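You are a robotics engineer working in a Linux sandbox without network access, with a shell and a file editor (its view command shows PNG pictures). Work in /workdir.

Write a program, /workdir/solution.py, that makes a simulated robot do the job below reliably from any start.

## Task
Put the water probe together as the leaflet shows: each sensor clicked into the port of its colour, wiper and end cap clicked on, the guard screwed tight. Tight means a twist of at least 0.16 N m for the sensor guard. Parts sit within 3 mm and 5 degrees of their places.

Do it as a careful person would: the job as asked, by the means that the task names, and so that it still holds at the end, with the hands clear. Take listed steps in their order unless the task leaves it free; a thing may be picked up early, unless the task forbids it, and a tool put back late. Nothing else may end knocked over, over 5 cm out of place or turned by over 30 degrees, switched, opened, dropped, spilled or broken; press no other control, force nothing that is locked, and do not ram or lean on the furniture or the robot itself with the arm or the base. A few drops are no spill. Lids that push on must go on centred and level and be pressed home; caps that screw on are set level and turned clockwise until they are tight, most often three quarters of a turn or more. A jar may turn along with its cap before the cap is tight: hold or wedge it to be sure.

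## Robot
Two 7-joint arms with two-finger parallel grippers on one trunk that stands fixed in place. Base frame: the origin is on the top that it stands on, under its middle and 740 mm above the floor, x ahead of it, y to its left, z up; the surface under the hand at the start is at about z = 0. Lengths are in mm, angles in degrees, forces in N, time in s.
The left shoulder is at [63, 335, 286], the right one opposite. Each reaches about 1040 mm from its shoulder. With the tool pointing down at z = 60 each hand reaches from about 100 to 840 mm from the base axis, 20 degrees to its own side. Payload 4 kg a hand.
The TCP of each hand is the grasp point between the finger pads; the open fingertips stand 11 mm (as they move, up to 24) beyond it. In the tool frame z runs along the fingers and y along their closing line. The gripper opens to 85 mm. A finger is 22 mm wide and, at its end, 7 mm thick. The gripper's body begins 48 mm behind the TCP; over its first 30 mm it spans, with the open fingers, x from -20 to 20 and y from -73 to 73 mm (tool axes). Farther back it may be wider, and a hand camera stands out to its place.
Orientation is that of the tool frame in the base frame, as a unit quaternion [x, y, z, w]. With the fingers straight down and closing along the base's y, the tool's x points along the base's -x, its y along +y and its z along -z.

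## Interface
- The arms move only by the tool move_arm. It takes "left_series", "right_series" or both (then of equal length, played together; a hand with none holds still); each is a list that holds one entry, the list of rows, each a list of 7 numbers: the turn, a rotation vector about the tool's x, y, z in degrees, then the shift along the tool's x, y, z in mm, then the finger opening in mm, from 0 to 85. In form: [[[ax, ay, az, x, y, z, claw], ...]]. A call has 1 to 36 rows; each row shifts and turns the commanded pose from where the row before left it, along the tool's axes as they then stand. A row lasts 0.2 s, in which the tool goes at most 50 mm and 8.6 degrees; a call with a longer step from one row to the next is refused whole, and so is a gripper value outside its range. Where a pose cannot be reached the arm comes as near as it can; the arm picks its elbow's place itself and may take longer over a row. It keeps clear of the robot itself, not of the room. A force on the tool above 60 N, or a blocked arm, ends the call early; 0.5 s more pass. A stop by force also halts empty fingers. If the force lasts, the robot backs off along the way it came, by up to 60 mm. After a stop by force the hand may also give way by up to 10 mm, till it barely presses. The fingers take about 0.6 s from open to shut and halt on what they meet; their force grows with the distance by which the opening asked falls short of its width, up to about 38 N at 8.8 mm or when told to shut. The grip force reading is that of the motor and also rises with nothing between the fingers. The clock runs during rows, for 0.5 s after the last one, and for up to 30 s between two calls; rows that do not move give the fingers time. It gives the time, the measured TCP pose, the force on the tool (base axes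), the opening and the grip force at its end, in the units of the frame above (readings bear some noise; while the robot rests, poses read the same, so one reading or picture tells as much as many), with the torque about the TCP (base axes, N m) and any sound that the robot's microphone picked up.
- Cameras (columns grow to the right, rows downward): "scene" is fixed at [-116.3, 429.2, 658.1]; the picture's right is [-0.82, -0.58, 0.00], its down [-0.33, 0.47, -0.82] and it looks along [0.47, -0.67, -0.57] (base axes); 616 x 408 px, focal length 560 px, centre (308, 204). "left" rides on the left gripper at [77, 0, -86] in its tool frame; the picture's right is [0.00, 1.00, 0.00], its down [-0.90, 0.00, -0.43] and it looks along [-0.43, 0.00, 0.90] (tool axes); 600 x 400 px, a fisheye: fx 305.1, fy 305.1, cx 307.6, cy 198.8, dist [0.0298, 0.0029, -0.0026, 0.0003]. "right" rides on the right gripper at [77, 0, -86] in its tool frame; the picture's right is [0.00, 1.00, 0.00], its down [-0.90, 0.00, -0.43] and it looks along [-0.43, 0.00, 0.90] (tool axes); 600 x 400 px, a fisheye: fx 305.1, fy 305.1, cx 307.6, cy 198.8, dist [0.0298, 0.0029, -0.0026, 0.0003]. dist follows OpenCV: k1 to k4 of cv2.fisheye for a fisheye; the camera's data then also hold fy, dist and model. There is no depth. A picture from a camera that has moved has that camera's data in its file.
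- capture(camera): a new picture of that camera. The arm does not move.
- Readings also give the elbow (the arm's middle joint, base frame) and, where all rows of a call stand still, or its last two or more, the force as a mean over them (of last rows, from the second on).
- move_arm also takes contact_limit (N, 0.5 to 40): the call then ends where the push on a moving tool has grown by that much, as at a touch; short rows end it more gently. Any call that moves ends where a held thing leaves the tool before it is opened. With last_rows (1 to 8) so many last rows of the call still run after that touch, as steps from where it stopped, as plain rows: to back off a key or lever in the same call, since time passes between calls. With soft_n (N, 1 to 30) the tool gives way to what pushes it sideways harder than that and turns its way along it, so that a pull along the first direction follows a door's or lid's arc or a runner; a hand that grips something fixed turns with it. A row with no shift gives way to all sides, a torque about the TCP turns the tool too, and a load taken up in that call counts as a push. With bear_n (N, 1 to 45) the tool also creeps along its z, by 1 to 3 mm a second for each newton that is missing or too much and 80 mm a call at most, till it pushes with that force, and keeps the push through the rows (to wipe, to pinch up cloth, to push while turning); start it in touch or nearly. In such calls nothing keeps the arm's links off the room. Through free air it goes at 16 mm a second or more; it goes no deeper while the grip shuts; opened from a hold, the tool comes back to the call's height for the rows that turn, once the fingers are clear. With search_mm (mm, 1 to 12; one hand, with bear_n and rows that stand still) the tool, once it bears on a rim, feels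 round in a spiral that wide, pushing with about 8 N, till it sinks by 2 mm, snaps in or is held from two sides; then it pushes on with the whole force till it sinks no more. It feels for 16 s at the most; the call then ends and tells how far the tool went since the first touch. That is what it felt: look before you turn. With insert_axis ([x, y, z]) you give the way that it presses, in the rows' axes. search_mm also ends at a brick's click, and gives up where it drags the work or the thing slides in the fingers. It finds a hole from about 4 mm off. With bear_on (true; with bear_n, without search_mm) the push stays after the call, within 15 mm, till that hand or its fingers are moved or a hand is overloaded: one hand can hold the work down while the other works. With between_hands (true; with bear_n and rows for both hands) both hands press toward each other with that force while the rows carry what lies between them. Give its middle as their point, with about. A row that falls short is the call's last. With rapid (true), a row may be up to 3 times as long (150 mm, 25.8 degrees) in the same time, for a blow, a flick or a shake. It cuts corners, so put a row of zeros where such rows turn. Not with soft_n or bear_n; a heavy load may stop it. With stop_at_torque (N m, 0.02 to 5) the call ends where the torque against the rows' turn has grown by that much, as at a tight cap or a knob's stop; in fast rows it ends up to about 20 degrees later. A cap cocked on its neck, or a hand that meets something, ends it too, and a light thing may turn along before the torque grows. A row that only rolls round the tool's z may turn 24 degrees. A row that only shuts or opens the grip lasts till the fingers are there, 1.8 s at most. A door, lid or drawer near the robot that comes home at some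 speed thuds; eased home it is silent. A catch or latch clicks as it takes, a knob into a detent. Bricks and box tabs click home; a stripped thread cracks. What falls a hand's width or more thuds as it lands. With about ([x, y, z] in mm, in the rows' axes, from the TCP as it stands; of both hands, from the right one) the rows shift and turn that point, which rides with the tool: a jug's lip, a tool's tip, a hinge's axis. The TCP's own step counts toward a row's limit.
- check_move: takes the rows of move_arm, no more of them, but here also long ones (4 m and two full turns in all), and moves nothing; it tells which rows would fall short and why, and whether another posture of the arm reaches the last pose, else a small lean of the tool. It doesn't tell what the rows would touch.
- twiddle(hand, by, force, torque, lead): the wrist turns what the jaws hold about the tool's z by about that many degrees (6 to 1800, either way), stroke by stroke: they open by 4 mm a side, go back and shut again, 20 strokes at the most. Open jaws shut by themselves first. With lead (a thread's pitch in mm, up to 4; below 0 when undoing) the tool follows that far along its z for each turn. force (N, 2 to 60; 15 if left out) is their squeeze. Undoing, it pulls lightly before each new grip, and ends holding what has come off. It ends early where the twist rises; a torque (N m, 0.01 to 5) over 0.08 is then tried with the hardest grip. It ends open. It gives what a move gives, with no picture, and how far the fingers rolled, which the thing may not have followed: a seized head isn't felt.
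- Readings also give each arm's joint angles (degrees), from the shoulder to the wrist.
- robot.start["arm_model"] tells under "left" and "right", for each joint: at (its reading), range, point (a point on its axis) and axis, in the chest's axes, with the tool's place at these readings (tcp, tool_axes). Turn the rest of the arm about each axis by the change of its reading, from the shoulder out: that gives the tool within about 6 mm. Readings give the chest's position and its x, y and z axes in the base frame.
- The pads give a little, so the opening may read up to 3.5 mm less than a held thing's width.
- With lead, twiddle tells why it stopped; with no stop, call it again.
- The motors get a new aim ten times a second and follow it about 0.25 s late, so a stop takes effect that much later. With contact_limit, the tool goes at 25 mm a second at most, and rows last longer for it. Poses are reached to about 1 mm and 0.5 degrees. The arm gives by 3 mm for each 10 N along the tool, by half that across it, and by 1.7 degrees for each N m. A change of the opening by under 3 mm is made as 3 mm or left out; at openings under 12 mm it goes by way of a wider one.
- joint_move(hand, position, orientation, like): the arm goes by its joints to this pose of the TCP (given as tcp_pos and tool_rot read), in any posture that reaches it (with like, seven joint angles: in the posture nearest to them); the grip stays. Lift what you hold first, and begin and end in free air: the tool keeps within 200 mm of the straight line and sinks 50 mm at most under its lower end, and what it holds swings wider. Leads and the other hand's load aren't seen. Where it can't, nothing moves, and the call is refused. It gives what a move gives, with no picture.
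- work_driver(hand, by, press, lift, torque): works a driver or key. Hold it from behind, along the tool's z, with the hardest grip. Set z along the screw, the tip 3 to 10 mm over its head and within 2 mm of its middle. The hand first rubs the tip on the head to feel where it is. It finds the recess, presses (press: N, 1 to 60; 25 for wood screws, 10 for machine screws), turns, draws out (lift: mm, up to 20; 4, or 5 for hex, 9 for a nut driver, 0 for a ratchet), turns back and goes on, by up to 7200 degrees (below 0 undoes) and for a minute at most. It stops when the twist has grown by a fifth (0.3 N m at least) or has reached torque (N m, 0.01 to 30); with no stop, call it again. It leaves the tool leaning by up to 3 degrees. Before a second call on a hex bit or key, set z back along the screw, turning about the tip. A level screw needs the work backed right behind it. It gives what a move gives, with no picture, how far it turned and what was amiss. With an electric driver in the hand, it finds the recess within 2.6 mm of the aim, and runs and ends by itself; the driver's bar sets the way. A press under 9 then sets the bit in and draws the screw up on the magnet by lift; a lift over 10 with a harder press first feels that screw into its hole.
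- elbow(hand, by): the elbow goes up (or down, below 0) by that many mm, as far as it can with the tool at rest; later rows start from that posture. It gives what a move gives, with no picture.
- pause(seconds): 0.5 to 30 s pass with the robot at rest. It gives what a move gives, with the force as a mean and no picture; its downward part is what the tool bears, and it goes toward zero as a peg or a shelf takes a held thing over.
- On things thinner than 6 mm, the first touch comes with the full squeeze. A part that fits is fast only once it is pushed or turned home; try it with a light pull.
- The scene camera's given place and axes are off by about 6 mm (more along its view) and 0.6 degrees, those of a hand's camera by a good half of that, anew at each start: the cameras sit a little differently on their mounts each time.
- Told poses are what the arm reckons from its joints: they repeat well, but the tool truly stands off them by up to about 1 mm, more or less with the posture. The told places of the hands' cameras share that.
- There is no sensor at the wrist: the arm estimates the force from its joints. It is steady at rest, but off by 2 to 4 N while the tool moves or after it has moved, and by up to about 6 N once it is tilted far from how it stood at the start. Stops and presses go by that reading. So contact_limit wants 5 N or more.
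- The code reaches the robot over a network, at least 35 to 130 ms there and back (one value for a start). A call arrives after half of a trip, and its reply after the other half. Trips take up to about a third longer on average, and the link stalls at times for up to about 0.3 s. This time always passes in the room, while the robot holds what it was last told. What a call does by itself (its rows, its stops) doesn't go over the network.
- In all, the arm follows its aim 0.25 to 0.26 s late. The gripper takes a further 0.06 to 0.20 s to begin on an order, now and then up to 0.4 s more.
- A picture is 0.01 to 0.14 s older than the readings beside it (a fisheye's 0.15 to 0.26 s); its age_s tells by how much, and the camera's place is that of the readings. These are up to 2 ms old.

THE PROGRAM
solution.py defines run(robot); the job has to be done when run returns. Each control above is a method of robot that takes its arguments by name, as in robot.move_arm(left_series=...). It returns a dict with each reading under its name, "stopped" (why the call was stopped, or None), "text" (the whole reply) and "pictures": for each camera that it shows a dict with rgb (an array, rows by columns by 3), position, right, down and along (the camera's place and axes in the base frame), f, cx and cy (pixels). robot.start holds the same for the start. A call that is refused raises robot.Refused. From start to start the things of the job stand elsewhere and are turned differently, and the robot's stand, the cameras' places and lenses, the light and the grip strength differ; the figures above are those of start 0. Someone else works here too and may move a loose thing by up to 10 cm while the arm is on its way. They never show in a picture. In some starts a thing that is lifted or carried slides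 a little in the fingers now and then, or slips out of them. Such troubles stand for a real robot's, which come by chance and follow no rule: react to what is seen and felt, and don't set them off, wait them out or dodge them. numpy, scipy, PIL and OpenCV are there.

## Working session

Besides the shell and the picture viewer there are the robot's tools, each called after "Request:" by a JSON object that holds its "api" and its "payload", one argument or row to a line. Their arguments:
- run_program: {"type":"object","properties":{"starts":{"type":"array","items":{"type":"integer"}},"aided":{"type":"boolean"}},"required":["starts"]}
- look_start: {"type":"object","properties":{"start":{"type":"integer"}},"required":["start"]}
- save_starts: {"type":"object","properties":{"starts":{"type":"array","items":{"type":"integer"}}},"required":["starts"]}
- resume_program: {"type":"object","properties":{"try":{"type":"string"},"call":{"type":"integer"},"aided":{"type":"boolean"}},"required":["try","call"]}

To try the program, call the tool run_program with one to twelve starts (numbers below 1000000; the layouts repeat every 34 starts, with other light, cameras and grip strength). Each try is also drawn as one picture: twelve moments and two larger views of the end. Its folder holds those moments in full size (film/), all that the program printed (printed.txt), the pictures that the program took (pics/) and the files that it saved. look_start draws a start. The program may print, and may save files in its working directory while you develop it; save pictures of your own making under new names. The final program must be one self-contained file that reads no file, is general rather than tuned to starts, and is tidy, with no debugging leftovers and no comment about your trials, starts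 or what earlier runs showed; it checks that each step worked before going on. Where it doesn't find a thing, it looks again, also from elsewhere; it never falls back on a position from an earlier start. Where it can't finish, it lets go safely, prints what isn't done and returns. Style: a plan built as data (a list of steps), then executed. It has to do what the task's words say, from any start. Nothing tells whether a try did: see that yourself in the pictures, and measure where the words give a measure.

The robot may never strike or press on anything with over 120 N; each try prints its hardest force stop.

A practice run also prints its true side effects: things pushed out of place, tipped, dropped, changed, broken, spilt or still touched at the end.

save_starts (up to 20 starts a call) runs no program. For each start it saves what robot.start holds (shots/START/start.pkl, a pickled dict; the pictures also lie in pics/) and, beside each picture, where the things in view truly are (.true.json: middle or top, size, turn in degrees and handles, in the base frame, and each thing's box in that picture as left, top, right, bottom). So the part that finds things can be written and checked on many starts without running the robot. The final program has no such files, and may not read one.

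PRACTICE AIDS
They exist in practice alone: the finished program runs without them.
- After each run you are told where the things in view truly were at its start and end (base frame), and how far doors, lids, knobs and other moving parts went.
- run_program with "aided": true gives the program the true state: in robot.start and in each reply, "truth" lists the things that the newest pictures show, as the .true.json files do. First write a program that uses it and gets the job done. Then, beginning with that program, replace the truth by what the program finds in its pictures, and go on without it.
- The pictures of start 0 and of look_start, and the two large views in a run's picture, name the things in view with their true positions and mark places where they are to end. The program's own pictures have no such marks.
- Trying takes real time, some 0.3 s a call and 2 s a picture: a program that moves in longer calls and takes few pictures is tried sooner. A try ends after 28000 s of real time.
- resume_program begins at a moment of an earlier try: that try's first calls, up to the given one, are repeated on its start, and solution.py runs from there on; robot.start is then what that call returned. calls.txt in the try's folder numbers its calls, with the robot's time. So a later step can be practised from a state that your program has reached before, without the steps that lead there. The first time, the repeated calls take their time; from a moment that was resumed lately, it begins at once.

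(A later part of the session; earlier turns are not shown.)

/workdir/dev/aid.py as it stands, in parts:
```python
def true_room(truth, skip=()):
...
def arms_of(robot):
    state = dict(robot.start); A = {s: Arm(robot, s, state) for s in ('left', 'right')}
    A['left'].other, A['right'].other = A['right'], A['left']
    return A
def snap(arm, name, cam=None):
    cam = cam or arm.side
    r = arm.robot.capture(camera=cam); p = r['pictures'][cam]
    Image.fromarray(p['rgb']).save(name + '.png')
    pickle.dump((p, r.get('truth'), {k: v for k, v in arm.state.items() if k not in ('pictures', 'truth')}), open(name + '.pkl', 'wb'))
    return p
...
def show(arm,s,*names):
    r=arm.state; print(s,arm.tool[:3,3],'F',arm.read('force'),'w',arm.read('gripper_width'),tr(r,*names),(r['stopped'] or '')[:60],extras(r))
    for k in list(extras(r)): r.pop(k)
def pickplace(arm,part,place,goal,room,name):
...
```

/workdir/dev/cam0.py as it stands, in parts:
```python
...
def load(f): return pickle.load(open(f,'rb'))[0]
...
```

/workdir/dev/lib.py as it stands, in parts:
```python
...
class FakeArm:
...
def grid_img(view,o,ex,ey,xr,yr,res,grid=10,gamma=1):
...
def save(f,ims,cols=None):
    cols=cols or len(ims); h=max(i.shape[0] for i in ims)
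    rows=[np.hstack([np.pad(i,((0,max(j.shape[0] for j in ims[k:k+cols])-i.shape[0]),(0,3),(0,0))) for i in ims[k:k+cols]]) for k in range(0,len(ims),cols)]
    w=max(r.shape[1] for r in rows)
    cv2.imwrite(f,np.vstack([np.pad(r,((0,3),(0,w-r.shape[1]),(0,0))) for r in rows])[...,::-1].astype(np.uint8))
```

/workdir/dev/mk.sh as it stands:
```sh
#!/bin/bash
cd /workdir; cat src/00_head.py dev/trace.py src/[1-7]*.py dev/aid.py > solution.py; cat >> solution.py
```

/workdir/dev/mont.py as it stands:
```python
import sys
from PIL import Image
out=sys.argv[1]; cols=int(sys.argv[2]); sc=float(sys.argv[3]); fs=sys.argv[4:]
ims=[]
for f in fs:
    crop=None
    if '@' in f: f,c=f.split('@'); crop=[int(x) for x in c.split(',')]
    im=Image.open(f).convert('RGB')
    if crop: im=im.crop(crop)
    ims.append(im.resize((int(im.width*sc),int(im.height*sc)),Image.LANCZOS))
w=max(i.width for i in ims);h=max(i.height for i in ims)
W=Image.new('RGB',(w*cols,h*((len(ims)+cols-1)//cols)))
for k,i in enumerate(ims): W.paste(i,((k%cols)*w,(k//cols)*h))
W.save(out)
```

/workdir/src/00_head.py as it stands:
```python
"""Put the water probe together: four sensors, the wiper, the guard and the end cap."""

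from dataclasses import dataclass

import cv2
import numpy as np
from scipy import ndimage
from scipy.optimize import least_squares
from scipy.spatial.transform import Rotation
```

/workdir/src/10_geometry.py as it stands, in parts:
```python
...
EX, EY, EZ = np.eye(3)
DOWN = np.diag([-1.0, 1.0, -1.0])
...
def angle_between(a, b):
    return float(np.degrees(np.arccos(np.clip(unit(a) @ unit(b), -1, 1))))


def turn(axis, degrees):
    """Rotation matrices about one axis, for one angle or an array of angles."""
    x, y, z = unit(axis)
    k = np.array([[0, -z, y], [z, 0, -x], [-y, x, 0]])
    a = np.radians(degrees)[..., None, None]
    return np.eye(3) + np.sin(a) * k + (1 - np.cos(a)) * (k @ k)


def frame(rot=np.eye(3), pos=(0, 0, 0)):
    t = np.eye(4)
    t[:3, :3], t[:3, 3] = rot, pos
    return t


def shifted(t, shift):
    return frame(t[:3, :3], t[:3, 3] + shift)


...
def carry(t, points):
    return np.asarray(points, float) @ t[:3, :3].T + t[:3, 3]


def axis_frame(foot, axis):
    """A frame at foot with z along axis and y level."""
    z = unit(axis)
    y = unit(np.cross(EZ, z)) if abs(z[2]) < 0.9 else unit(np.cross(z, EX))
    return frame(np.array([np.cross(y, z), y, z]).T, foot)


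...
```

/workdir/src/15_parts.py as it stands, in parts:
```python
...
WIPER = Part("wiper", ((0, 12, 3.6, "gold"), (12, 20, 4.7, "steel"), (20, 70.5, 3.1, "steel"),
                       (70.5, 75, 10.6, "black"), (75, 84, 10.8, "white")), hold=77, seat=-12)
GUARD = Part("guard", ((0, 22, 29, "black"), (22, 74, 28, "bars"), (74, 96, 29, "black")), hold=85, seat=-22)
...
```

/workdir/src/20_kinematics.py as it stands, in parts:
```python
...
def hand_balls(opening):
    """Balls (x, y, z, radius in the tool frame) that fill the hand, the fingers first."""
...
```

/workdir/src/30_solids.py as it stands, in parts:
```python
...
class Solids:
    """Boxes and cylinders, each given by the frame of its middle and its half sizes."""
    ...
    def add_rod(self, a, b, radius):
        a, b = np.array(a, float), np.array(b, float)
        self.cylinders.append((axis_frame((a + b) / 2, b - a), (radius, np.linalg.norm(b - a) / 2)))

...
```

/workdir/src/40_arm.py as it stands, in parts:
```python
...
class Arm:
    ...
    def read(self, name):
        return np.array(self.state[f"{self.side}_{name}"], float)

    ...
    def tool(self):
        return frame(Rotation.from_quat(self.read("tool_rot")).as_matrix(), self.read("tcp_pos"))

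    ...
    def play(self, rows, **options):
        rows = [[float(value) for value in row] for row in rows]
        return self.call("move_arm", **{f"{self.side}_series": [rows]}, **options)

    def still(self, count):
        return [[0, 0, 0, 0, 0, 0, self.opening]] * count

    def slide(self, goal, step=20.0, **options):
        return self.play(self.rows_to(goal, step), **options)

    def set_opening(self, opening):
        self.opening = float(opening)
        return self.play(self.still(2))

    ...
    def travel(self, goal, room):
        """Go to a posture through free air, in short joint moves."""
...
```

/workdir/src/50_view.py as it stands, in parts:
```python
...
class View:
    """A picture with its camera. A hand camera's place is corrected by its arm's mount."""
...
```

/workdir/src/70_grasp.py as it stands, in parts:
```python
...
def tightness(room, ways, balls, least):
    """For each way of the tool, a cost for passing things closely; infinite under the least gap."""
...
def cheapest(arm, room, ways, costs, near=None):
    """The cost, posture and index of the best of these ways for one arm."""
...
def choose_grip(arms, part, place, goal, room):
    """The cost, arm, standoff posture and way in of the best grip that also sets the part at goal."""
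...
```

View /workdir/runs/011_start0/film.png

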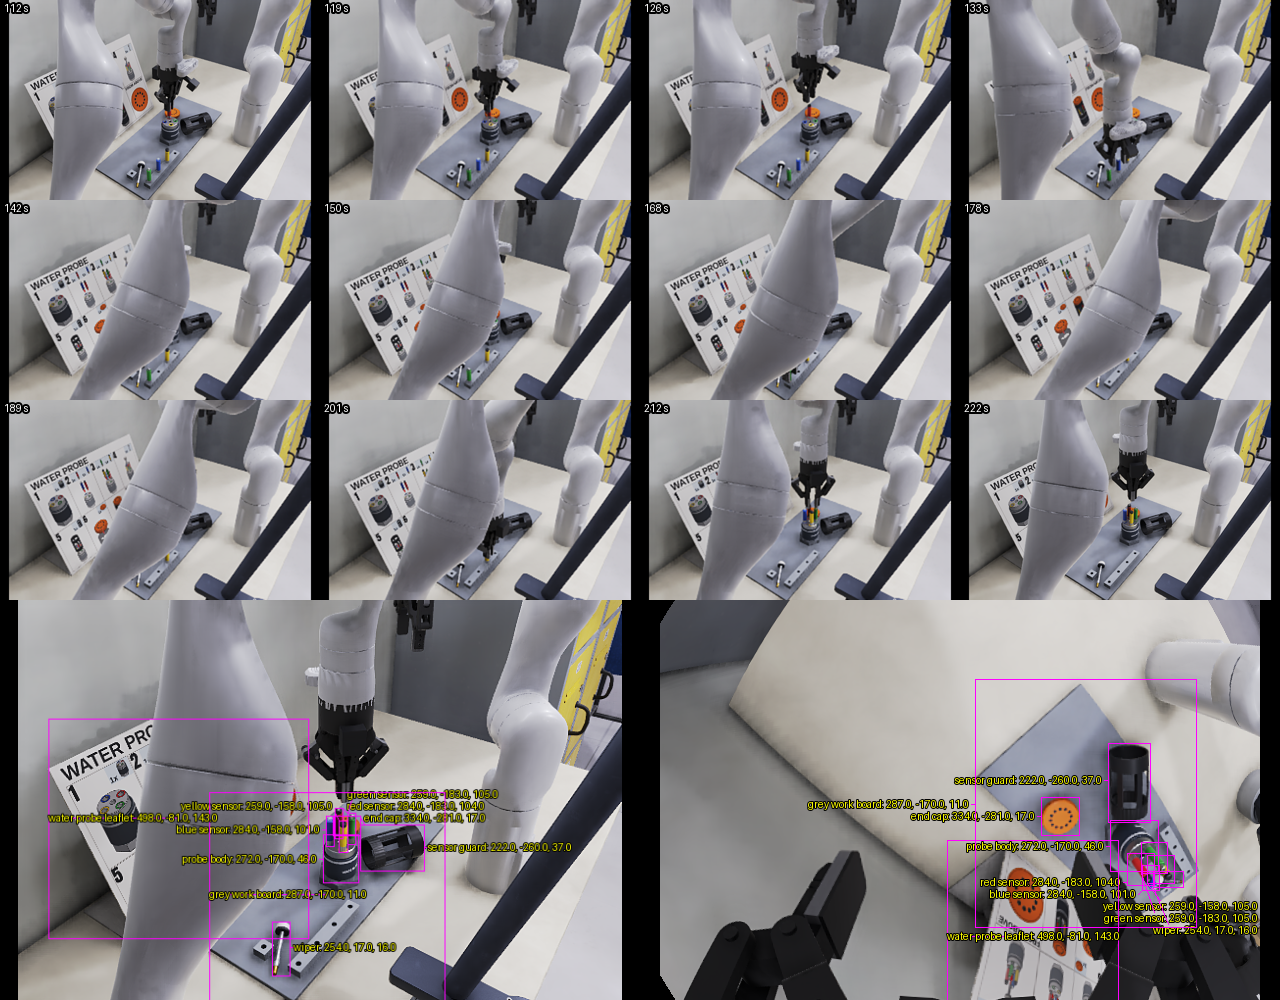

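```bash
cd /workdir && python dev/mont.py /tmp/m.png 3 1 runs/008_start0/{cal0,bodyside,guardtop,capside,wipertop,wiperside}.png && cat runs/011_start0/printed.txt | tail -20; python - <<'E'
import json
print(json.dumps(json.load(open('shots/0/pics/000_scene.true.json')))[:3000])
E
ls shots/0/pics
```

```text
grip 23 lean 0.0 hold in tool [ 4. -0. 14.] cpu 0.677275721
gripped [207.3  25.7  73.6] F [ 0.4 -1.6  3.1] w 12.5 [('green se', [212.0, 26.0, 44.0], -90.0, 0)]  {}
lifted [207.7  26.4 133.7] F [0.1 0.3 0.7] w 12.5 [('green se', [213.0, 26.0, 104.0], -90.0, 0)]  {}
hover [ 254.9 -182.9  170.7] F [-0.4 -1.4  1.3] w 12.5 [('green se', [260.0, -183.0, 141.0], -90.0, 0)]  {}
in [ 254.6 -183.4  135.6] F [0.4 1.2 3.1] w 12.5 [('green se', [259.0, -183.0, 106.0], -90.0, 0)] stopped in row 6 (left hand): the force on the tool changed  {}
free [ 255.2 -184.   181.4] F [ 1.1 -0.7  1.7] w 16.8 [('green se', [259.0, -183.0, 106.0], -90.0, 0)]  {}
touch [ 258.6 -183.6  164. ] F [ 1.8 -2.3  1.8] w 0.0 [('green se', [259.0, -183.0, 106.0], -90.0, 0)] stopped in row 8 (left hand): the force on the tool changed  {}
bear18 [ 260.1 -185.4  163.4] F [ 2.  -2.  17.9] w 0.0 [('green se', [260.0, -184.0, 106.0], -90.0, 3)]  {}
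bear27 [ 258.6 -186.   162.7] F [-2.   1.7 26.1] w 0.0 [('green se', [259.0, -185.0, 105.0], -90.0, 2)]  {'heard': 'snap'}
up [ 258.6 -183.8  208.2] F [-0.1 -0.8  0.1] w 0.0 [('green se', [259.0, -183.0, 105.0], -90.0, 0)]  {}
grip 27 lean 0.0 hold in tool [ 4. -0. 18.] cpu 0.6977152670000004
gripped [206.7 -64.4  77.8] F [-0.3  0.7  1. ] w 12.5 [('yellow s', [212.0, -65.0, 44.0], -90.0, 1)]  {}
lifted [206.8 -64.9 138.1] F [-0.9 -0.7 -0.9] w 12.5 [('yellow s', [212.0, -65.0, 104.0], -90.0, 0)]  {}
hover [ 256.2 -153.4  175.2] F [ 0.2 -0.6  1.5] w 12.5 [('yellow s', [260.0, -158.0, 141.0], -135.0, 0)]  {}
in [ 255.1 -154.1  139.9] F [0.8 0.5 3.8] w 12.5 [('yellow s', [259.0, -158.0, 106.0], -135.0, 0)]  {}
free [ 254.9 -153.8  183.2] F [ 0.2 -0.4  0.3] w 16.8 [('yellow s', [259.0, -158.0, 106.0], -135.0, 0)]  {}
touch [ 258.3 -157.2  162.9] F [ 0.8 -0.1  2. ] w 0.0 [('yellow s', [259.0, -158.0, 106.0], -135.0, 0)] stopped in row 8 (left hand): the force on the tool changed  {}
bear18 [ 259.2 -159.1  162.9] F [-0.9 -0.7 16.6] w 0.0 [('yellow s', [259.0, -159.0, 105.0], -135.0, 3)]  {}
bear27 [ 259.  -158.3  161.7] F [-2.6  4.2 27.2] w 0.0 [('yellow s', [259.0, -159.0, 105.0], -135.0, 2)]  {'heard': 'snap'}
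up [ 257.9 -157.   205.5] F [ 1.7 -0.7 -0.4] w 0.0 [('yellow s', [259.0, -158.0, 105.0], -135.0, 0)]  {}
{"time_s": 0.0, "things": [{"name": "blue sensor", "centre": [212.0, -20.0, 40.0], "size": [12.0, 12.0, 60.0], "yaw": -90.0, "tilt": 0, "foot_top_z": [10.0, 70.0], "box": [300, 324, 309, 353]}, {"name": "red sensor", "centre": [212.0, -110.0, 43.0], "size": [12.0, 12.0, 66.0], "yaw": -90.0, "tilt": 0, "foot_top_z": [10.0, 76.0], "box": [335, 284, 344, 315]}, {"name": "yellow sensor", "centre": [212.0, -65.0, 44.0], "size": [12.0, 12.0, 67.0], "yaw": -90.0, "tilt": 0, "foot_top_z": [10.0, 77.0], "box": [318, 302, 327, 334]}, {"name": "green sensor", "centre": [212.0, 25.0, 44.0], "size": [12.0, 12.0, 68.0], "yaw": -90.0, "tilt": 0, "foot_top_z": [10.0, 78.0], "box": [281, 342, 291, 374]}, {"name": "wiper", "centre": [254.0, 17.0, 16.0], "size": [22.0, 22.0, 84.0], "yaw": -178.0, "tilt": 84, "foot_top_z": [-1.0, 33.0], "box": [259, 329, 277, 383]}, {"name": "sensor guard", "centre": [221.0, -260.0, 37.0], "size": [58.0, 58.0, 96.0], "yaw": 149.0, "tilt": 90, "foot_top_z": [5.0, 69.0], "box": [349, 229, 415, 276]}, {"name": "end cap", "centre": [334.0, -281.0, 17.0], "size": [58.0, 58.0, 18.0], "yaw": 177.0, "tilt": 0, "foot_top_z": [8.0, 26.0], "box": [318, 220, 349, 242]}, {"name": "water probe leaflet", "centre": [498.0, -81.0, 143.0], "size": [420.0, 145.0, 287.0], "yaw": -89.0, "tilt": 0, "foot_top_z": [0.0, 287.0], "box": [126, 69, 296, 356]}, {"name": "probe body", "centre": [272.0, -170.0, 46.0], "size": [58.0, 58.0, 75.0], "yaw": -90.0, "tilt": 0, "foot_top_z": [8.0, 83.0], "box": [310, 238, 346, 288]}, {"name": "grey work board", "centre": [287.0, -170.0, 11.0], "size": [480.0, 200.0, 22.0], "yaw": -90.0, "tilt": 0, "foot_top_z": [0.0, 22.0], "box": [176, 196,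 435, 408]}]}
000_left.json
000_left.png
000_left.true.json
000_right.json
000_right.png
000_right.true.json
000_scene.json
000_scene.png
000_scene.true.json
```

View /tmp/m.png

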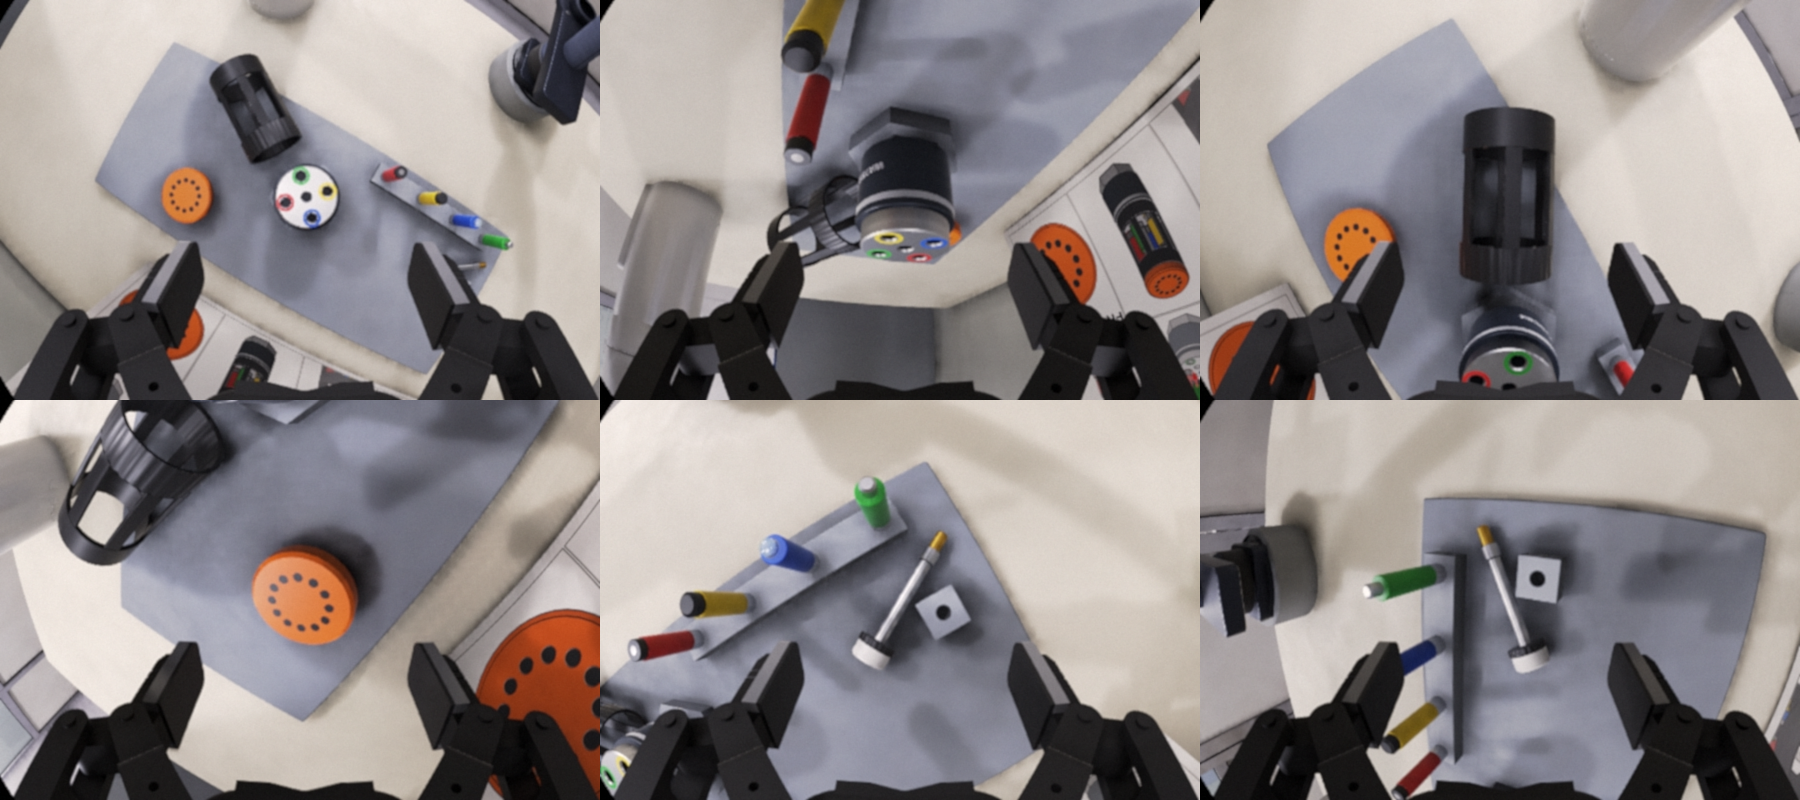

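```bash
cd /workdir && cat > /tmp/a.py <<'E'
exec(open('dev/lib.py').read())
A=FakeArm(); A.mount=pickle.load(open('dev/mountL0.pkl','rb'))
V={n:View(pickle.load(open(f'runs/008_start0/{n}.pkl','rb'))[0],A) for n in 'wipertop wiperside guardtop cal0 capside'.split()}
ims=[grid_img(V[n],(254,17,16),EX,-EY,(-60,60),(-60,60),0.25) for n in ('wipertop','wiperside')]
ims+=[grid_img(V[n],(221,-260,37),EX,-EY,(-75,75),(-75,75),0.3125,gamma=.6) for n in ('guardtop','cal0')]
save('/tmp/m.png',ims,2)
E
python /tmp/a.py
```

```text
(no output)
```

View /tmp/m.png

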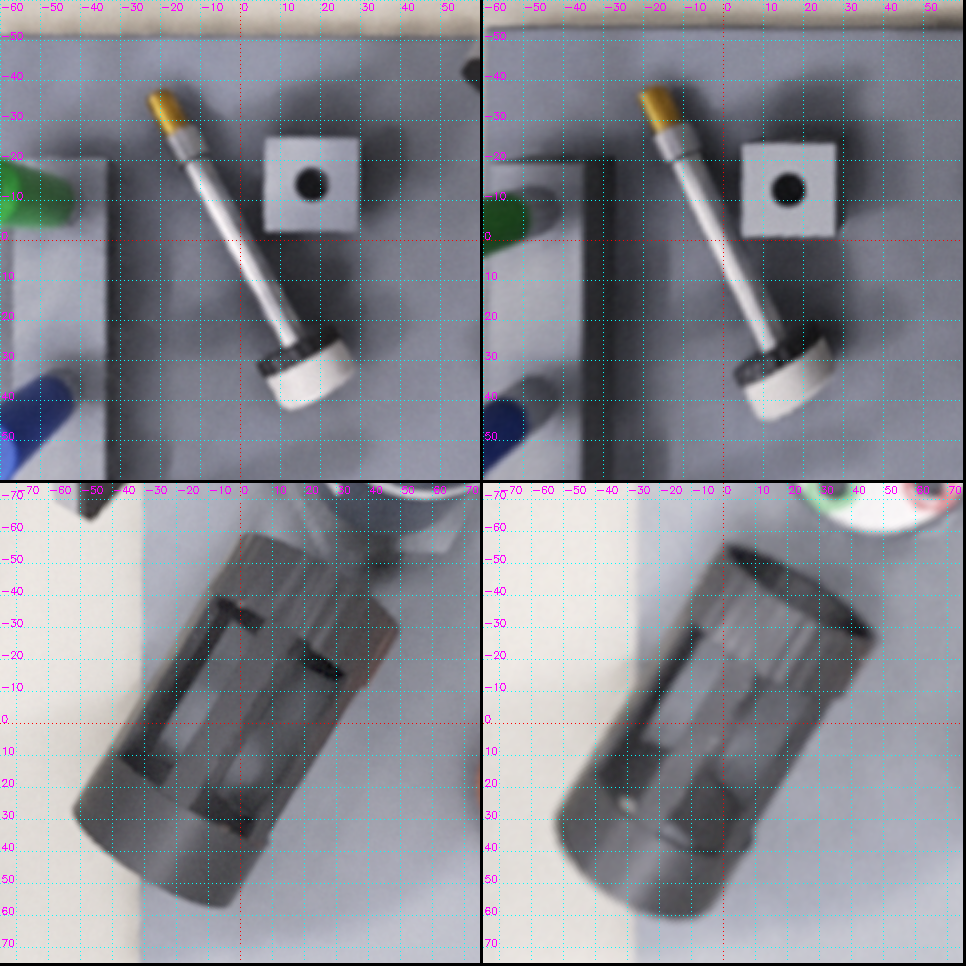

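```bash
cd /workdir && dev/mk.sh <<'E'
def run(robot):
    A=arms_of(robot); L=A['left']; L.opening=0.
    truth=json.load(open('/workdir/shots/0/pics/000_scene.true.json'))['things'] if False else robot.start['truth']
    print([(t['name'],t['centre']) for t in truth])
    room=true_room(truth,skip=('wiper',))
    ax=turn(EZ,-62)@turn(EY,-5.7)@EX
    place=axis_frame(np.array([254,17,15.6])+(-0.5,0.3,0)-42*ax,ax)
    goal=frame(pos=(271,-170,83-12))
    way=pickplace(L,WIPER,place,goal,room,'wiper')
    L.slide(way[-2],step=10,contact_limit=6); show(L,'near','wiper'); snap(L,'wiper_low'); snap(L,'wiper_low_scene','scene')
E
```

```text
(no output)
```

Request:
{"api": "resume_program", "payload": {
  "try": "runs/011_start0",
  "call": 147,
  "aided": true
}}

```text
start 0: the program ran to its end; ended at 253 s after 17 calls; force stops 0; side effects: wp wiper is still touched; picture: runs/012_start0/film.png
truly, at the start (base frame, mm): blue sensor middle [212.0, -20.0, 40.0], turned -90.0 degrees; red sensor middle [212.0, -110.0, 43.0], turned -90.0 degrees; yellow sensor middle [212.0, -65.0, 44.0], turned -90.0 degrees; green sensor middle [212.0, 25.0, 44.0], turned -90.0 degrees; wiper middle [254.0, 17.0, 16.0], turned -178.0 degrees; sensor guard middle [221.0, -260.0, 37.0], turned 149.0 degrees; end cap middle [334.0, -281.0, 17.0], turned 177.0 degrees; water probe leaflet middle [498.0, -81.0, 143.0], turned -89.0 degrees; probe body middle [272.0, -170.0, 46.0], turned -90.0 degrees; grey work board middle [287.0, -170.0, 11.0], turned -90.0 degrees
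truly, at the end (base frame, mm): blue sensor middle [284.0, -158.0, 101.0], turned 34.0 degrees; red sensor middle [284.0, -183.0, 104.0], turned -89.0 degrees; yellow sensor middle [259.0, -158.0, 105.0], turned -136.0 degrees; green sensor middle [259.0, -183.0, 105.0], turned -90.0 degrees; wiper middle [271.0, -170.0, 122.0], turned 86.0 degrees; sensor guard middle [222.0, -260.0, 37.0], turned 149.0 degrees; end cap middle [334.0, -281.0, 17.0], turned 177.0 degrees; probe body middle [272.0, -171.0, 46.0], turned -90.0 degrees; grey work board middle [287.0, -170.0, 11.0], turned -90.0 degrees; water probe leaflet middle [498.0, -81.0, 143.0], turned -89.0 degrees
[('blue sensor', [284.0, -158.0, 101.0]), ('red sensor', [284.0, -183.0, 104.0]), ('yellow sensor', [259.0, -158.0, 105.0]), ('green sensor', [259.0, -183.0, 105.0]), ('wiper', [254.0, 17.0, 16.0]), ('sensor guard', [222.0, -260.0, 37.0]), ('end cap', [334.0, -281.0, 17.0]), ('probe body', [272.0, -171.0, 46.0]), ('grey work board', [287.0, -170.0, 11.0]), ('water probe leaflet', [498.0, -81.0, 143.0])]
grip 60 lean 70.0 hold in tool [ 7.  -0.  19.8] cpu 1.2183299390000002
gripped [274.9 -23.   36.6] F [0.2 0.3 1.7] w 21.4 [('wiper', [254.0, 17.0, 16.0], 178.0, 84)]  {}
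lifted [275.4 -23.3  97.1] F [ 0.3  1.  -0.3] w 21.4 [('wiper', [254.0, 17.0, 77.0], -179.0, 84)]  {}
hover [ 276.  -153.9  236.4] F [ 0.1 -1.8  3.1] w 21.4 [('wiper', [271.0, -170.0, 189.0], 85.0, 1)]  {}
near [ 275.5 -154.5  168.8] F [ 1.8 -1.3  3.1] w 21.4 [('wiper', [271.0, -170.0, 122.0], 86.0, 0)]  {}
```

```bash
cd /workdir && python dev/mont.py /tmp/m.png 3 1 runs/012_start0/wiper_{pre,at,held,hover,low,low_scene}.png; cat runs/012_start0/log.txt; tail -3 runs/012_start0/calls.txt
```

```text
  #1 225s l move_  p[ 258.2 -157.1  206.3] z[-0.0, -0.01, -1.0] F[ 0.6 -0.5  0.5] w36.0 g0.0 q[ 71  34   6  79  -4  67 -20]   
  #2 228s l joint  p[ 260.4 -122.6  204.8] z[-0.11, 0.02, -0.99] F[3.6 0.3 1.1] w36.0 g0.1 q[ 74  33  19  82 -16  72 -56] dq 1  
  #3 230s l joint  p[ 261.4 -104.1  214.6] z[-0.21, -0.03, -0.98] F[-0.8 -1.5  0.3] w36.0 g0.0 q[ 77  32  32  85 -28  75 -92] dq 1  
  #4 234s l joint  p[281.9 -36.2  89.9] z[-0.12, 0.21, -0.97] F[-1.7 -0.7  1.6] w36.0 g0.1 q[  90   51   54   94  -37   72 -143] dq 2  
  #5 237s l move_ {'contact_limit': 8} p[274.8 -22.9  36.4] z[-0.12, 0.22, -0.97] F[0.4 0.1 1.3] w36.0 g0.0 q[  89   55   51   98  -41   64 -140]   
  #6 238s l move_  p[274.9 -23.   36.6] z[-0.12, 0.22, -0.97] F[0.2 0.3 1.7] w21.4 g38.0 q[  89   55   51   98  -40   64 -140]   
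  #7 239s l move_  p[275.4 -23.3  97.1] z[-0.11, 0.23, -0.97] F[ 0.3  1.  -0.3] w21.4 g37.7 q[  91   49   55   96  -35   71 -144]   
  #8 243s l joint  p[242.7   8.9 197.6] z[-0.45, -0.03, -0.89] F[ 1.1 -0.7  2.6] w21.4 g37.6 q[  79   36   54  100  -40   88 -100] dq 2  
  #9 246s l joint  p[216.6  36.5 324.7] z[-0.65, -0.36, -0.67] F[-0.3 -2.7  2.8] w21.4 g38.0 q[ 66  23  54 103 -46 105 -56] dq 4  
  #10 250s l joint  p[ 276.  -153.9  236.4] z[-0.24, -0.91, -0.34] F[ 0.1 -1.8  3.1] w21.4 g37.3 q[  50   35   21  124 -102   76  -26] dq 3  
  #11 253s l move_ {'contact_limit': 6} p[ 275.5 -154.5  168.8] z[-0.23, -0.91, -0.34] F[ 1.8 -1.3  3.1] w21.4 g37.6 q[  49   46   19  126 -108   80  -14]   
162 253.0 s move_arm
163 253.1 s capture
164 253.3 s capture
```

View /tmp/m.png

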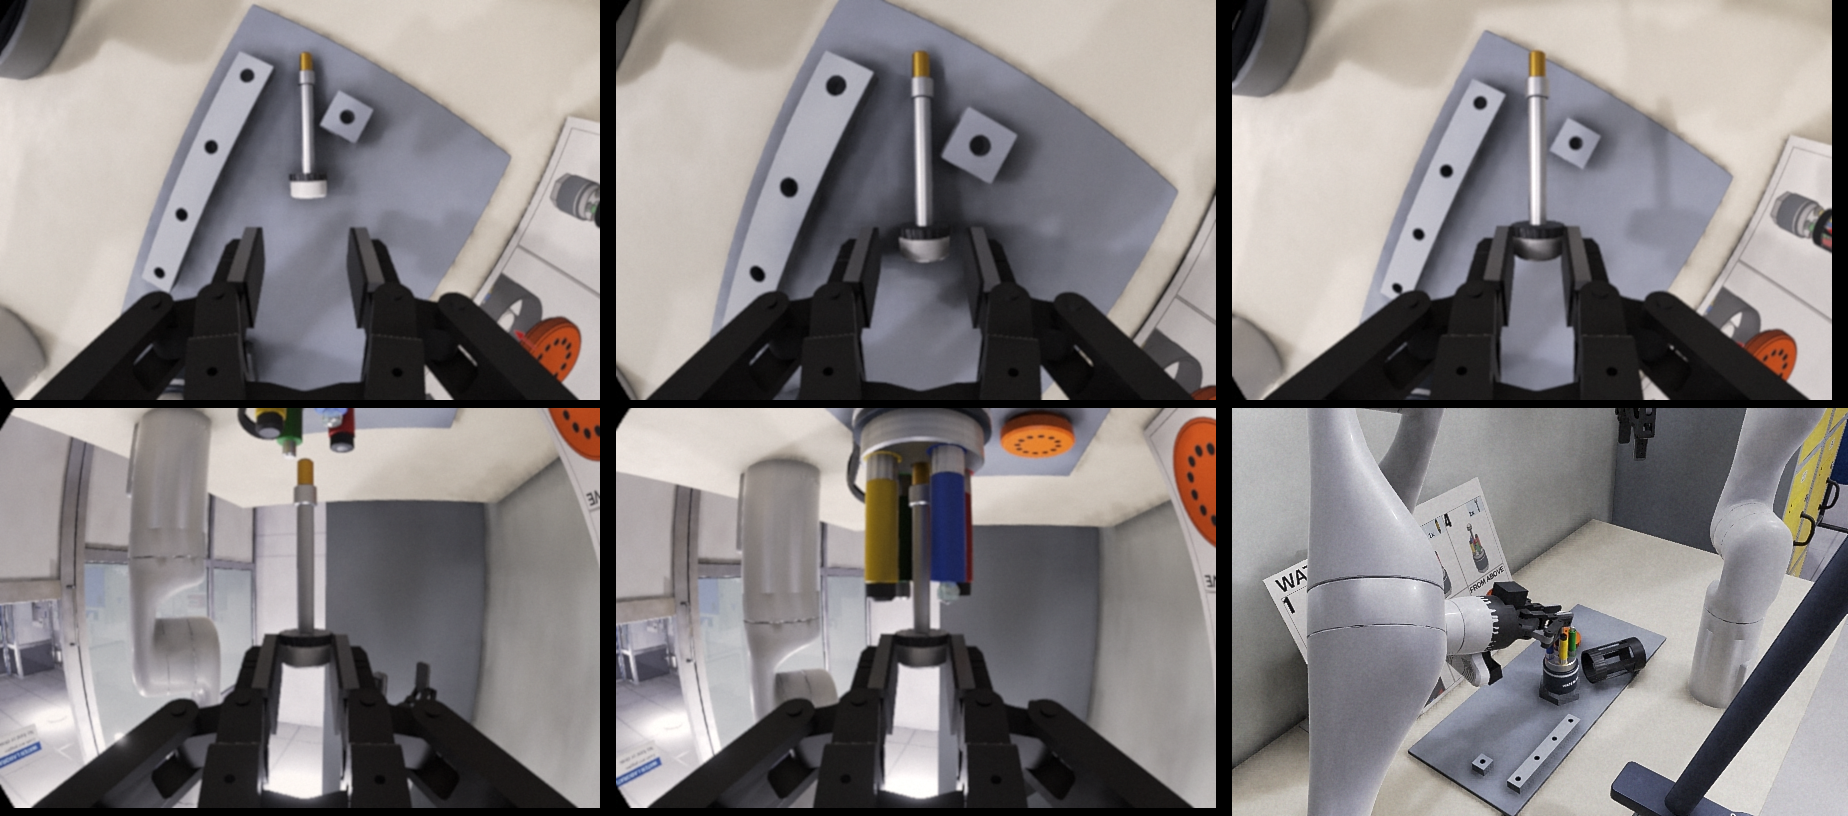

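```bash
cd /workdir && dev/mk.sh <<'E'
def run(robot):
    A=arms_of(robot); L=A['left']; R=A['right']; L.opening=0.
    truth=robot.start['truth']
    import json
    T=json.load(open('/workdir/shots/0/pics/000_scene.true.json'))['things']
    T=[t for t in T if 'sensor' not in t['name'] or 'guard' in t['name']]
    room=true_room(T,skip=('wiper',)); room.add_rod((272,-170,83),(272,-170,139),24.5)
    L.slide(shifted(L.tool,-8*EZ),step=3,contact_limit=6); show(L,'in','wiper')
    L.set_opening(30); show(L,'open','wiper')
    L.slide(shifted(L.tool,-40*L.tool[:3,2]+15*EZ)); show(L,'back','wiper'); snap(L,'wiper_free')
    r2=room+Solids(); r2.add_rod((272,-170,83),(272,-170,156),11)
    ways=[[frame(turn(EZ,y)@DOWN,np.array([271,-170,156.])+(24+h)*EZ) for h in (35,0)] for y in range(0,360,15)]
    c,q,i=cheapest(L,room,ways,tightness(room,ways,hand_balls(0),1)); L.set_opening(0); L.travel(q,r2)
    L.slide(shifted(ways[i][1],-4*EZ),step=4,contact_limit=6); show(L,'touch','wiper')
    for n in (18,27,36,45):
        r=L.play(L.still(8),bear_n=n); show(L,f'bear{n}','wiper')
        if 'heard' in r: break
    L.play([[0,0,0,0,0,-15,0]]*4); show(L,'up','wiper')
    room=true_room(T,skip=('wiper','guard')); room.add_rod((272,-170,83),(272,-170,139),24.5); room.add_rod((272,-170,83),(272,-170,156),11)
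    ax=turn(EZ,238.5)@EX
    place=axis_frame(np.array([221.5,-260,37])-48*ax,ax)
    goal=frame(pos=(271.5,-170,83-22))
    for arm in (L,R):
        c,a,q,way=choose_grip([arm],GUARD,place,goal,room)
        if q is None: print(arm.side,'none'); continue
        grip=np.linalg.inv(place)@way[-1]
        print(arm.side,'grip',round(c),'lean',angle_between(-grip[:3,2],EZ),'x',grip[:3,0],'hold in tool',carry(np.linalg.inv(grip),GUARD.hold*EZ))
E
```

```text
(no output)
```

Request:
{"api": "resume_program", "payload": {
  "try": "runs/012_start0",
  "call": 164,
  "aided": true
}}

```text
start 0: the program ran to its end; ended at 277 s after 13 calls; force stops 0; side effects: none; picture: runs/013_start0/film.png
truly, at the start (base frame, mm): blue sensor middle [212.0, -20.0, 40.0], turned -90.0 degrees; red sensor middle [212.0, -110.0, 43.0], turned -90.0 degrees; yellow sensor middle [212.0, -65.0, 44.0], turned -90.0 degrees; green sensor middle [212.0, 25.0, 44.0], turned -90.0 degrees; wiper middle [254.0, 17.0, 16.0], turned -178.0 degrees; sensor guard middle [221.0, -260.0, 37.0], turned 149.0 degrees; end cap middle [334.0, -281.0, 17.0], turned 177.0 degrees; water probe leaflet middle [498.0, -81.0, 143.0], turned -89.0 degrees; probe body middle [272.0, -170.0, 46.0], turned -90.0 degrees; grey work board middle [287.0, -170.0, 11.0], turned -90.0 degrees
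truly, at the end (base frame, mm): blue sensor middle [284.0, -157.0, 101.0], turned 35.0 degrees; red sensor middle [285.0, -182.0, 104.0], turned -88.0 degrees; yellow sensor middle [259.0, -158.0, 105.0], turned -135.0 degrees; green sensor middle [260.0, -183.0, 105.0], turned -89.0 degrees; sensor guard middle [222.0, -260.0, 37.0], turned 149.0 degrees; end cap middle [334.0, -281.0, 17.0], turned 177.0 degrees; probe body middle [272.0, -170.0, 46.0], turned -89.0 degrees; grey work board middle [287.0, -170.0, 11.0], turned -90.0 degrees; water probe leaflet middle [498.0, -81.0, 143.0], turned -89.0 degrees
in [ 275.  -155.3  171.9] F [ 2.  -2.8  2.2] w 21.4 [('wiper', [271.0, -172.0, 125.0], 86.0, 2)] stopped in row 3 (left hand): the force on the tool changed  {}
open [ 274.3 -154.4  171.9] F [ 1.  -2.2  1.7] w 30.4 [('wiper', [280.0, -23.0, 16.0], 2.0, 84)]  {}
back [ 284.5 -117.6  200.9] F [ 0.9 -2.4  1.1] w 30.4 [('wiper', [285.0, -23.0, 16.0], 1.0, 84)]  {}
touch [ 269.9 -169.1  175.6] F [0.2 2.2 1. ] w 0.0 [('wiper', [285.0, -23.0, 16.0], 1.0, 84)]  {}
bear18 [ 271.5 -170.3  147.4] F [ 2.6  0.4 14.4] w 0.0 [('wiper', [285.0, -23.0, 16.0], 1.0, 84)]  {}
bear27 [ 271.7 -170.5  147.1] F [ 0.7  3.3 26.3] w 0.0 [('wiper', [285.0, -23.0, 16.0], 1.0, 84)]  {}
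bear36 [ 272.  -171.   147.1] F [-0.7  6.  35.1] w 0.0 [('wiper', [285.0, -23.0, 16.0], 1.0, 84)]  {}
bear45 [ 272.4 -171.3  146.9] F [-3.   8.2 45.7] w 0.0 [('wiper', [285.0, -23.0, 16.0], 1.0, 84)]  {}
up [ 270.  -169.5  182. ] F [-0.5 -1.2 -1.4] w 0.0 [('wiper', [285.0, -23.0, 16.0], 1.0, 84)]  {}
left grip 103 lean 90.0 x [-0.  0. -1.] hold in tool [ 4.  -0.   9.2]
right none
```

```bash
cd /workdir && cat runs/013_start0/log.txt; cat runs/013_start0/calls.txt | tail -18; grep -h "stopped" runs/011_start0/log.txt | head
```

```text
  #1 254s l move_ {'contact_limit': 6} p[ 275.  -155.3  171.9] z[-0.24, -0.91, -0.34] F[ 2.  -2.8  2.2] w21.4 g37.8 q[  48   46   19  125 -108   79  -14]  stopped in row 3 (left hand): the force on the tool changed by as much as was asked; the commanded pose now lies on the row's line, as far along as the tool got 
  #2 256s l move_  p[ 274.3 -154.4  171.9] z[-0.24, -0.91, -0.34] F[ 1.  -2.2  1.7] w30.4 g0.2 q[  48   45   19  125 -107   79  -15]   
  #3 257s l move_  p[ 284.5 -117.6  200.9] z[-0.24, -0.91, -0.34] F[ 0.9 -2.4  1.1] w30.4 g0.1 q[  44   40   21  128 -100   80  -17]   
  #4 259s l move_  p[ 284.4 -118.   200.7] z[-0.24, -0.91, -0.34] F[ 0.6 -2.8  1.3] w0.0 g27.3 q[  44   40   21  127 -100   80  -17]   
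  #5 263s l joint  p[ 274.3 -132.7  227. ] z[-0.4, -0.01, -0.92] F[1.1 0.3 0.7] w0.0 g26.9 q[ 74  44  41  69 -42  96   0] dq 5  
  #6 264s l joint  p[ 271.3 -170.7  214.8] z[0.0, -0.0, -1.0] F[ 2.2  0.4 -0.3] w0.0 g26.7 q[ 94  42  52  75 -33  78 -13] dq 4  
  #7 267s l move_ {'contact_limit': 6} p[ 269.9 -169.1  175.6] z[0.0, -0.0, -1.0] F[0.2 2.2 1. ] w0.0 g26.9 q[ 94  45  51  79 -35  73 -11]   
  #8 269s l move_ {'bear_n': 18} p[ 271.5 -170.3  147.4] z[0.0, -0.0, -1.0] F[ 2.6  0.4 14.4] w0.0 g26.7 q[ 93  46  50  81 -36  69 -10]   
  #9 271s l move_ {'bear_n': 27} p[ 271.7 -170.5  147.1] z[0.0, -0.01, -1.0] F[ 0.7  3.3 26.3] w0.0 g26.6 q[ 93  46  49  82 -36  68 -10]   
  #10 274s l move_ {'bear_n': 36} p[ 272.  -171.   147.1] z[0.0, -0.02, -1.0] F[-0.7  6.  35.1] w0.0 g26.3 q[ 93  46  49  82 -36  68  -9]   
  #11 276s l move_ {'bear_n': 45} p[ 272.4 -171.3  146.9] z[-0.0, -0.02, -1.0] F[-3.   8.2 45.7] w0.0 g27.0 q[ 93  46  49  82 -36  68  -9]   
  #12 277s l move_  p[ 270.  -169.5  182. ] z[0.0, -0.0, -1.0] F[-0.5 -1.2 -1.4] w0.0 g26.3 q[ 93  44  49  78 -33  73 -12]   
160 249.5 s joint_move
161 249.6 s capture
162 253.0 s move_arm
163 253.1 s capture
164 253.3 s capture
165 254.5 s move_arm
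166 255.7 s move_arm
167 256.9 s move_arm
168 256.9 s capture
169 258.6 s move_arm
170 262.8 s joint_move
171 264.4 s joint_move
172 267.0 s move_arm
173 269.1 s move_arm
174 271.3 s move_arm
175 273.5 s move_arm
176 275.6 s move_arm
177 277.0 s move_arm
  #10 145s l move_ {'contact_limit': 6} p[ 283.  -153.6  150.5] z[0.0, -0.01, -1.0] F[ 1.7 -0.8  3.1] w12.5 g37.3 q[ 89  43  42  84 -30  65  49]  stopped in row 4 (left hand): the force on the tool changed by as much as was asked; the commanded pose now lies on the row's line, as far along as the tool got 
  #15 152s l move_ {'contact_limit': 6} p[ 283.5 -157.3  156.3] z[0.0, -0.0, -1.0] F[0.6 0.1 2.3] w0.0 g30.4 q[ 87  42  38  82 -27  66  45]  stopped in row 8 (left hand): the force on the tool changed by as much as was asked; the commanded pose now lies on the row's line, as far along as the tool got 
  #28 178s l move_ {'contact_limit': 6} p[ 254.6 -183.4  135.6] z[0.0, 0.0, -1.0] F[0.4 1.2 3.1] w12.5 g38.0 q[ 92  46  44  80 -33  67 -45]  stopped in row 6 (left hand): the force on the tool changed by as much as was asked; the commanded pose now lies on the row's line, as far along as the tool got 
  #33 185s l move_ {'contact_limit': 6} p[ 258.6 -183.6  164. ] z[-0.01, -0.0, -1.0] F[ 1.8 -2.3  1.8] w0.0 g28.4 q[ 92  44  44  78 -31  70 -46]  stopped in row 8 (left hand): the force on the tool changed by as much as was asked; the commanded pose now lies on the row's line, as far along as the tool got 
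  #51 216s l move_ {'contact_limit': 6} p[ 258.3 -157.2  162.9] z[-0.0, -0.0, -1.0] F[ 0.8 -0.1  2. ] w0.0 g30.4 q[ 71  36   6  83  -4  61 -20]  stopped in row 8 (left hand): the force on the tool changed by as much as was asked; the commanded pose now lies on the row's line, as far along as the tool got 
```

View /workdir/runs/013_start0/film.png

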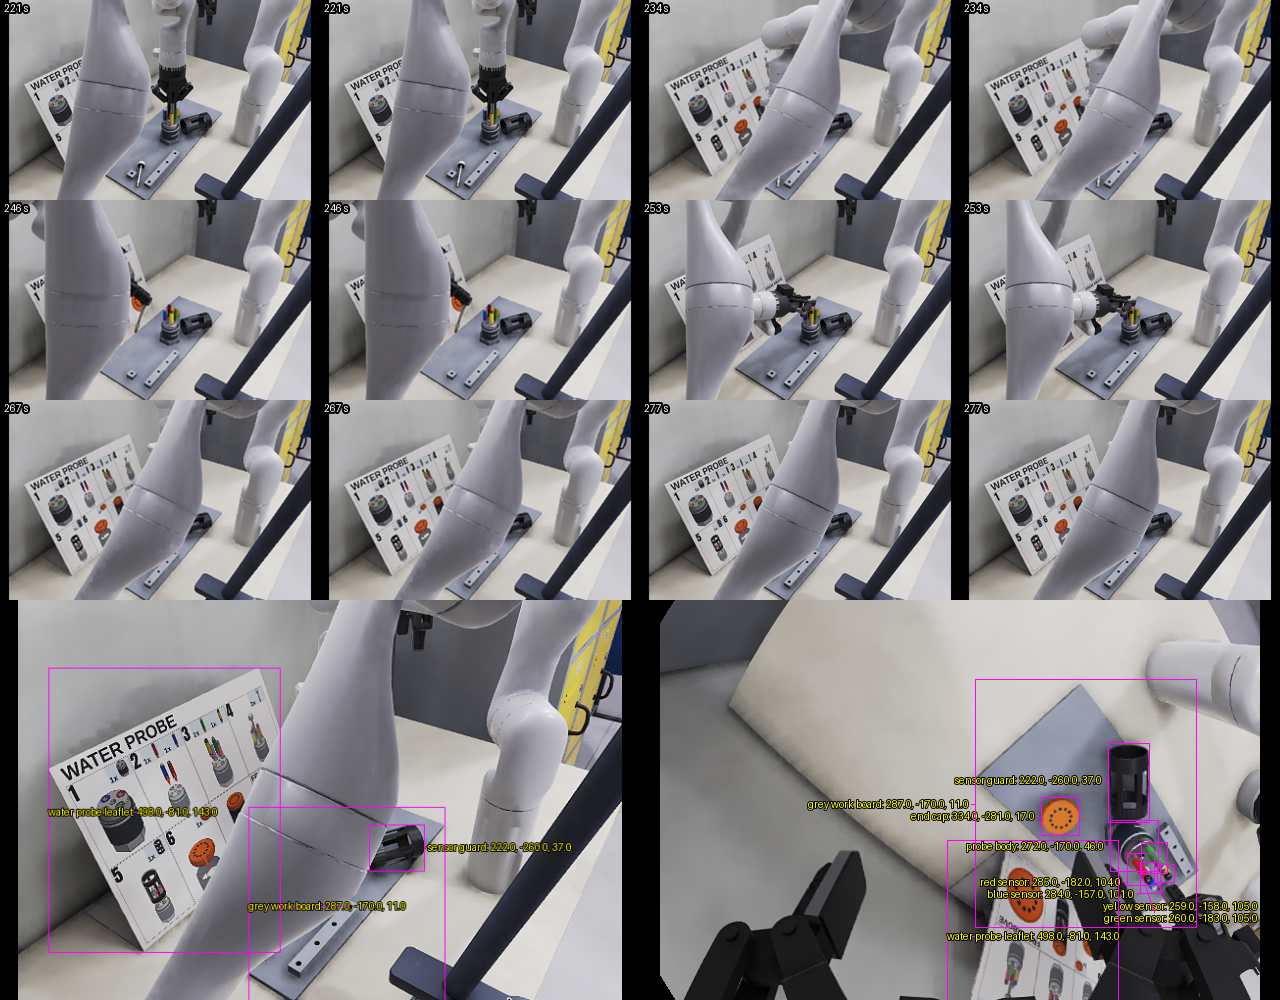

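```bash
cd /workdir && dev/mk.sh <<'E'
def run(robot):
    A=arms_of(robot); L=A['left']; R=A['right']; L.opening=0.
    show(L,'start','wiper')
    d=L.tool[:3,:3].T@(-EZ)
    for i in range(8):
        r=L.play([[0,0,0,*(d*1.25),0]]+L.still(3)); show(L,f'step{i}','wiper'); print('    mean',r.get('left_mean force'),r['left_wrist_torque'])
    snap(L,'in')
    print(r['text'])
E
```

```text
(no output)
```

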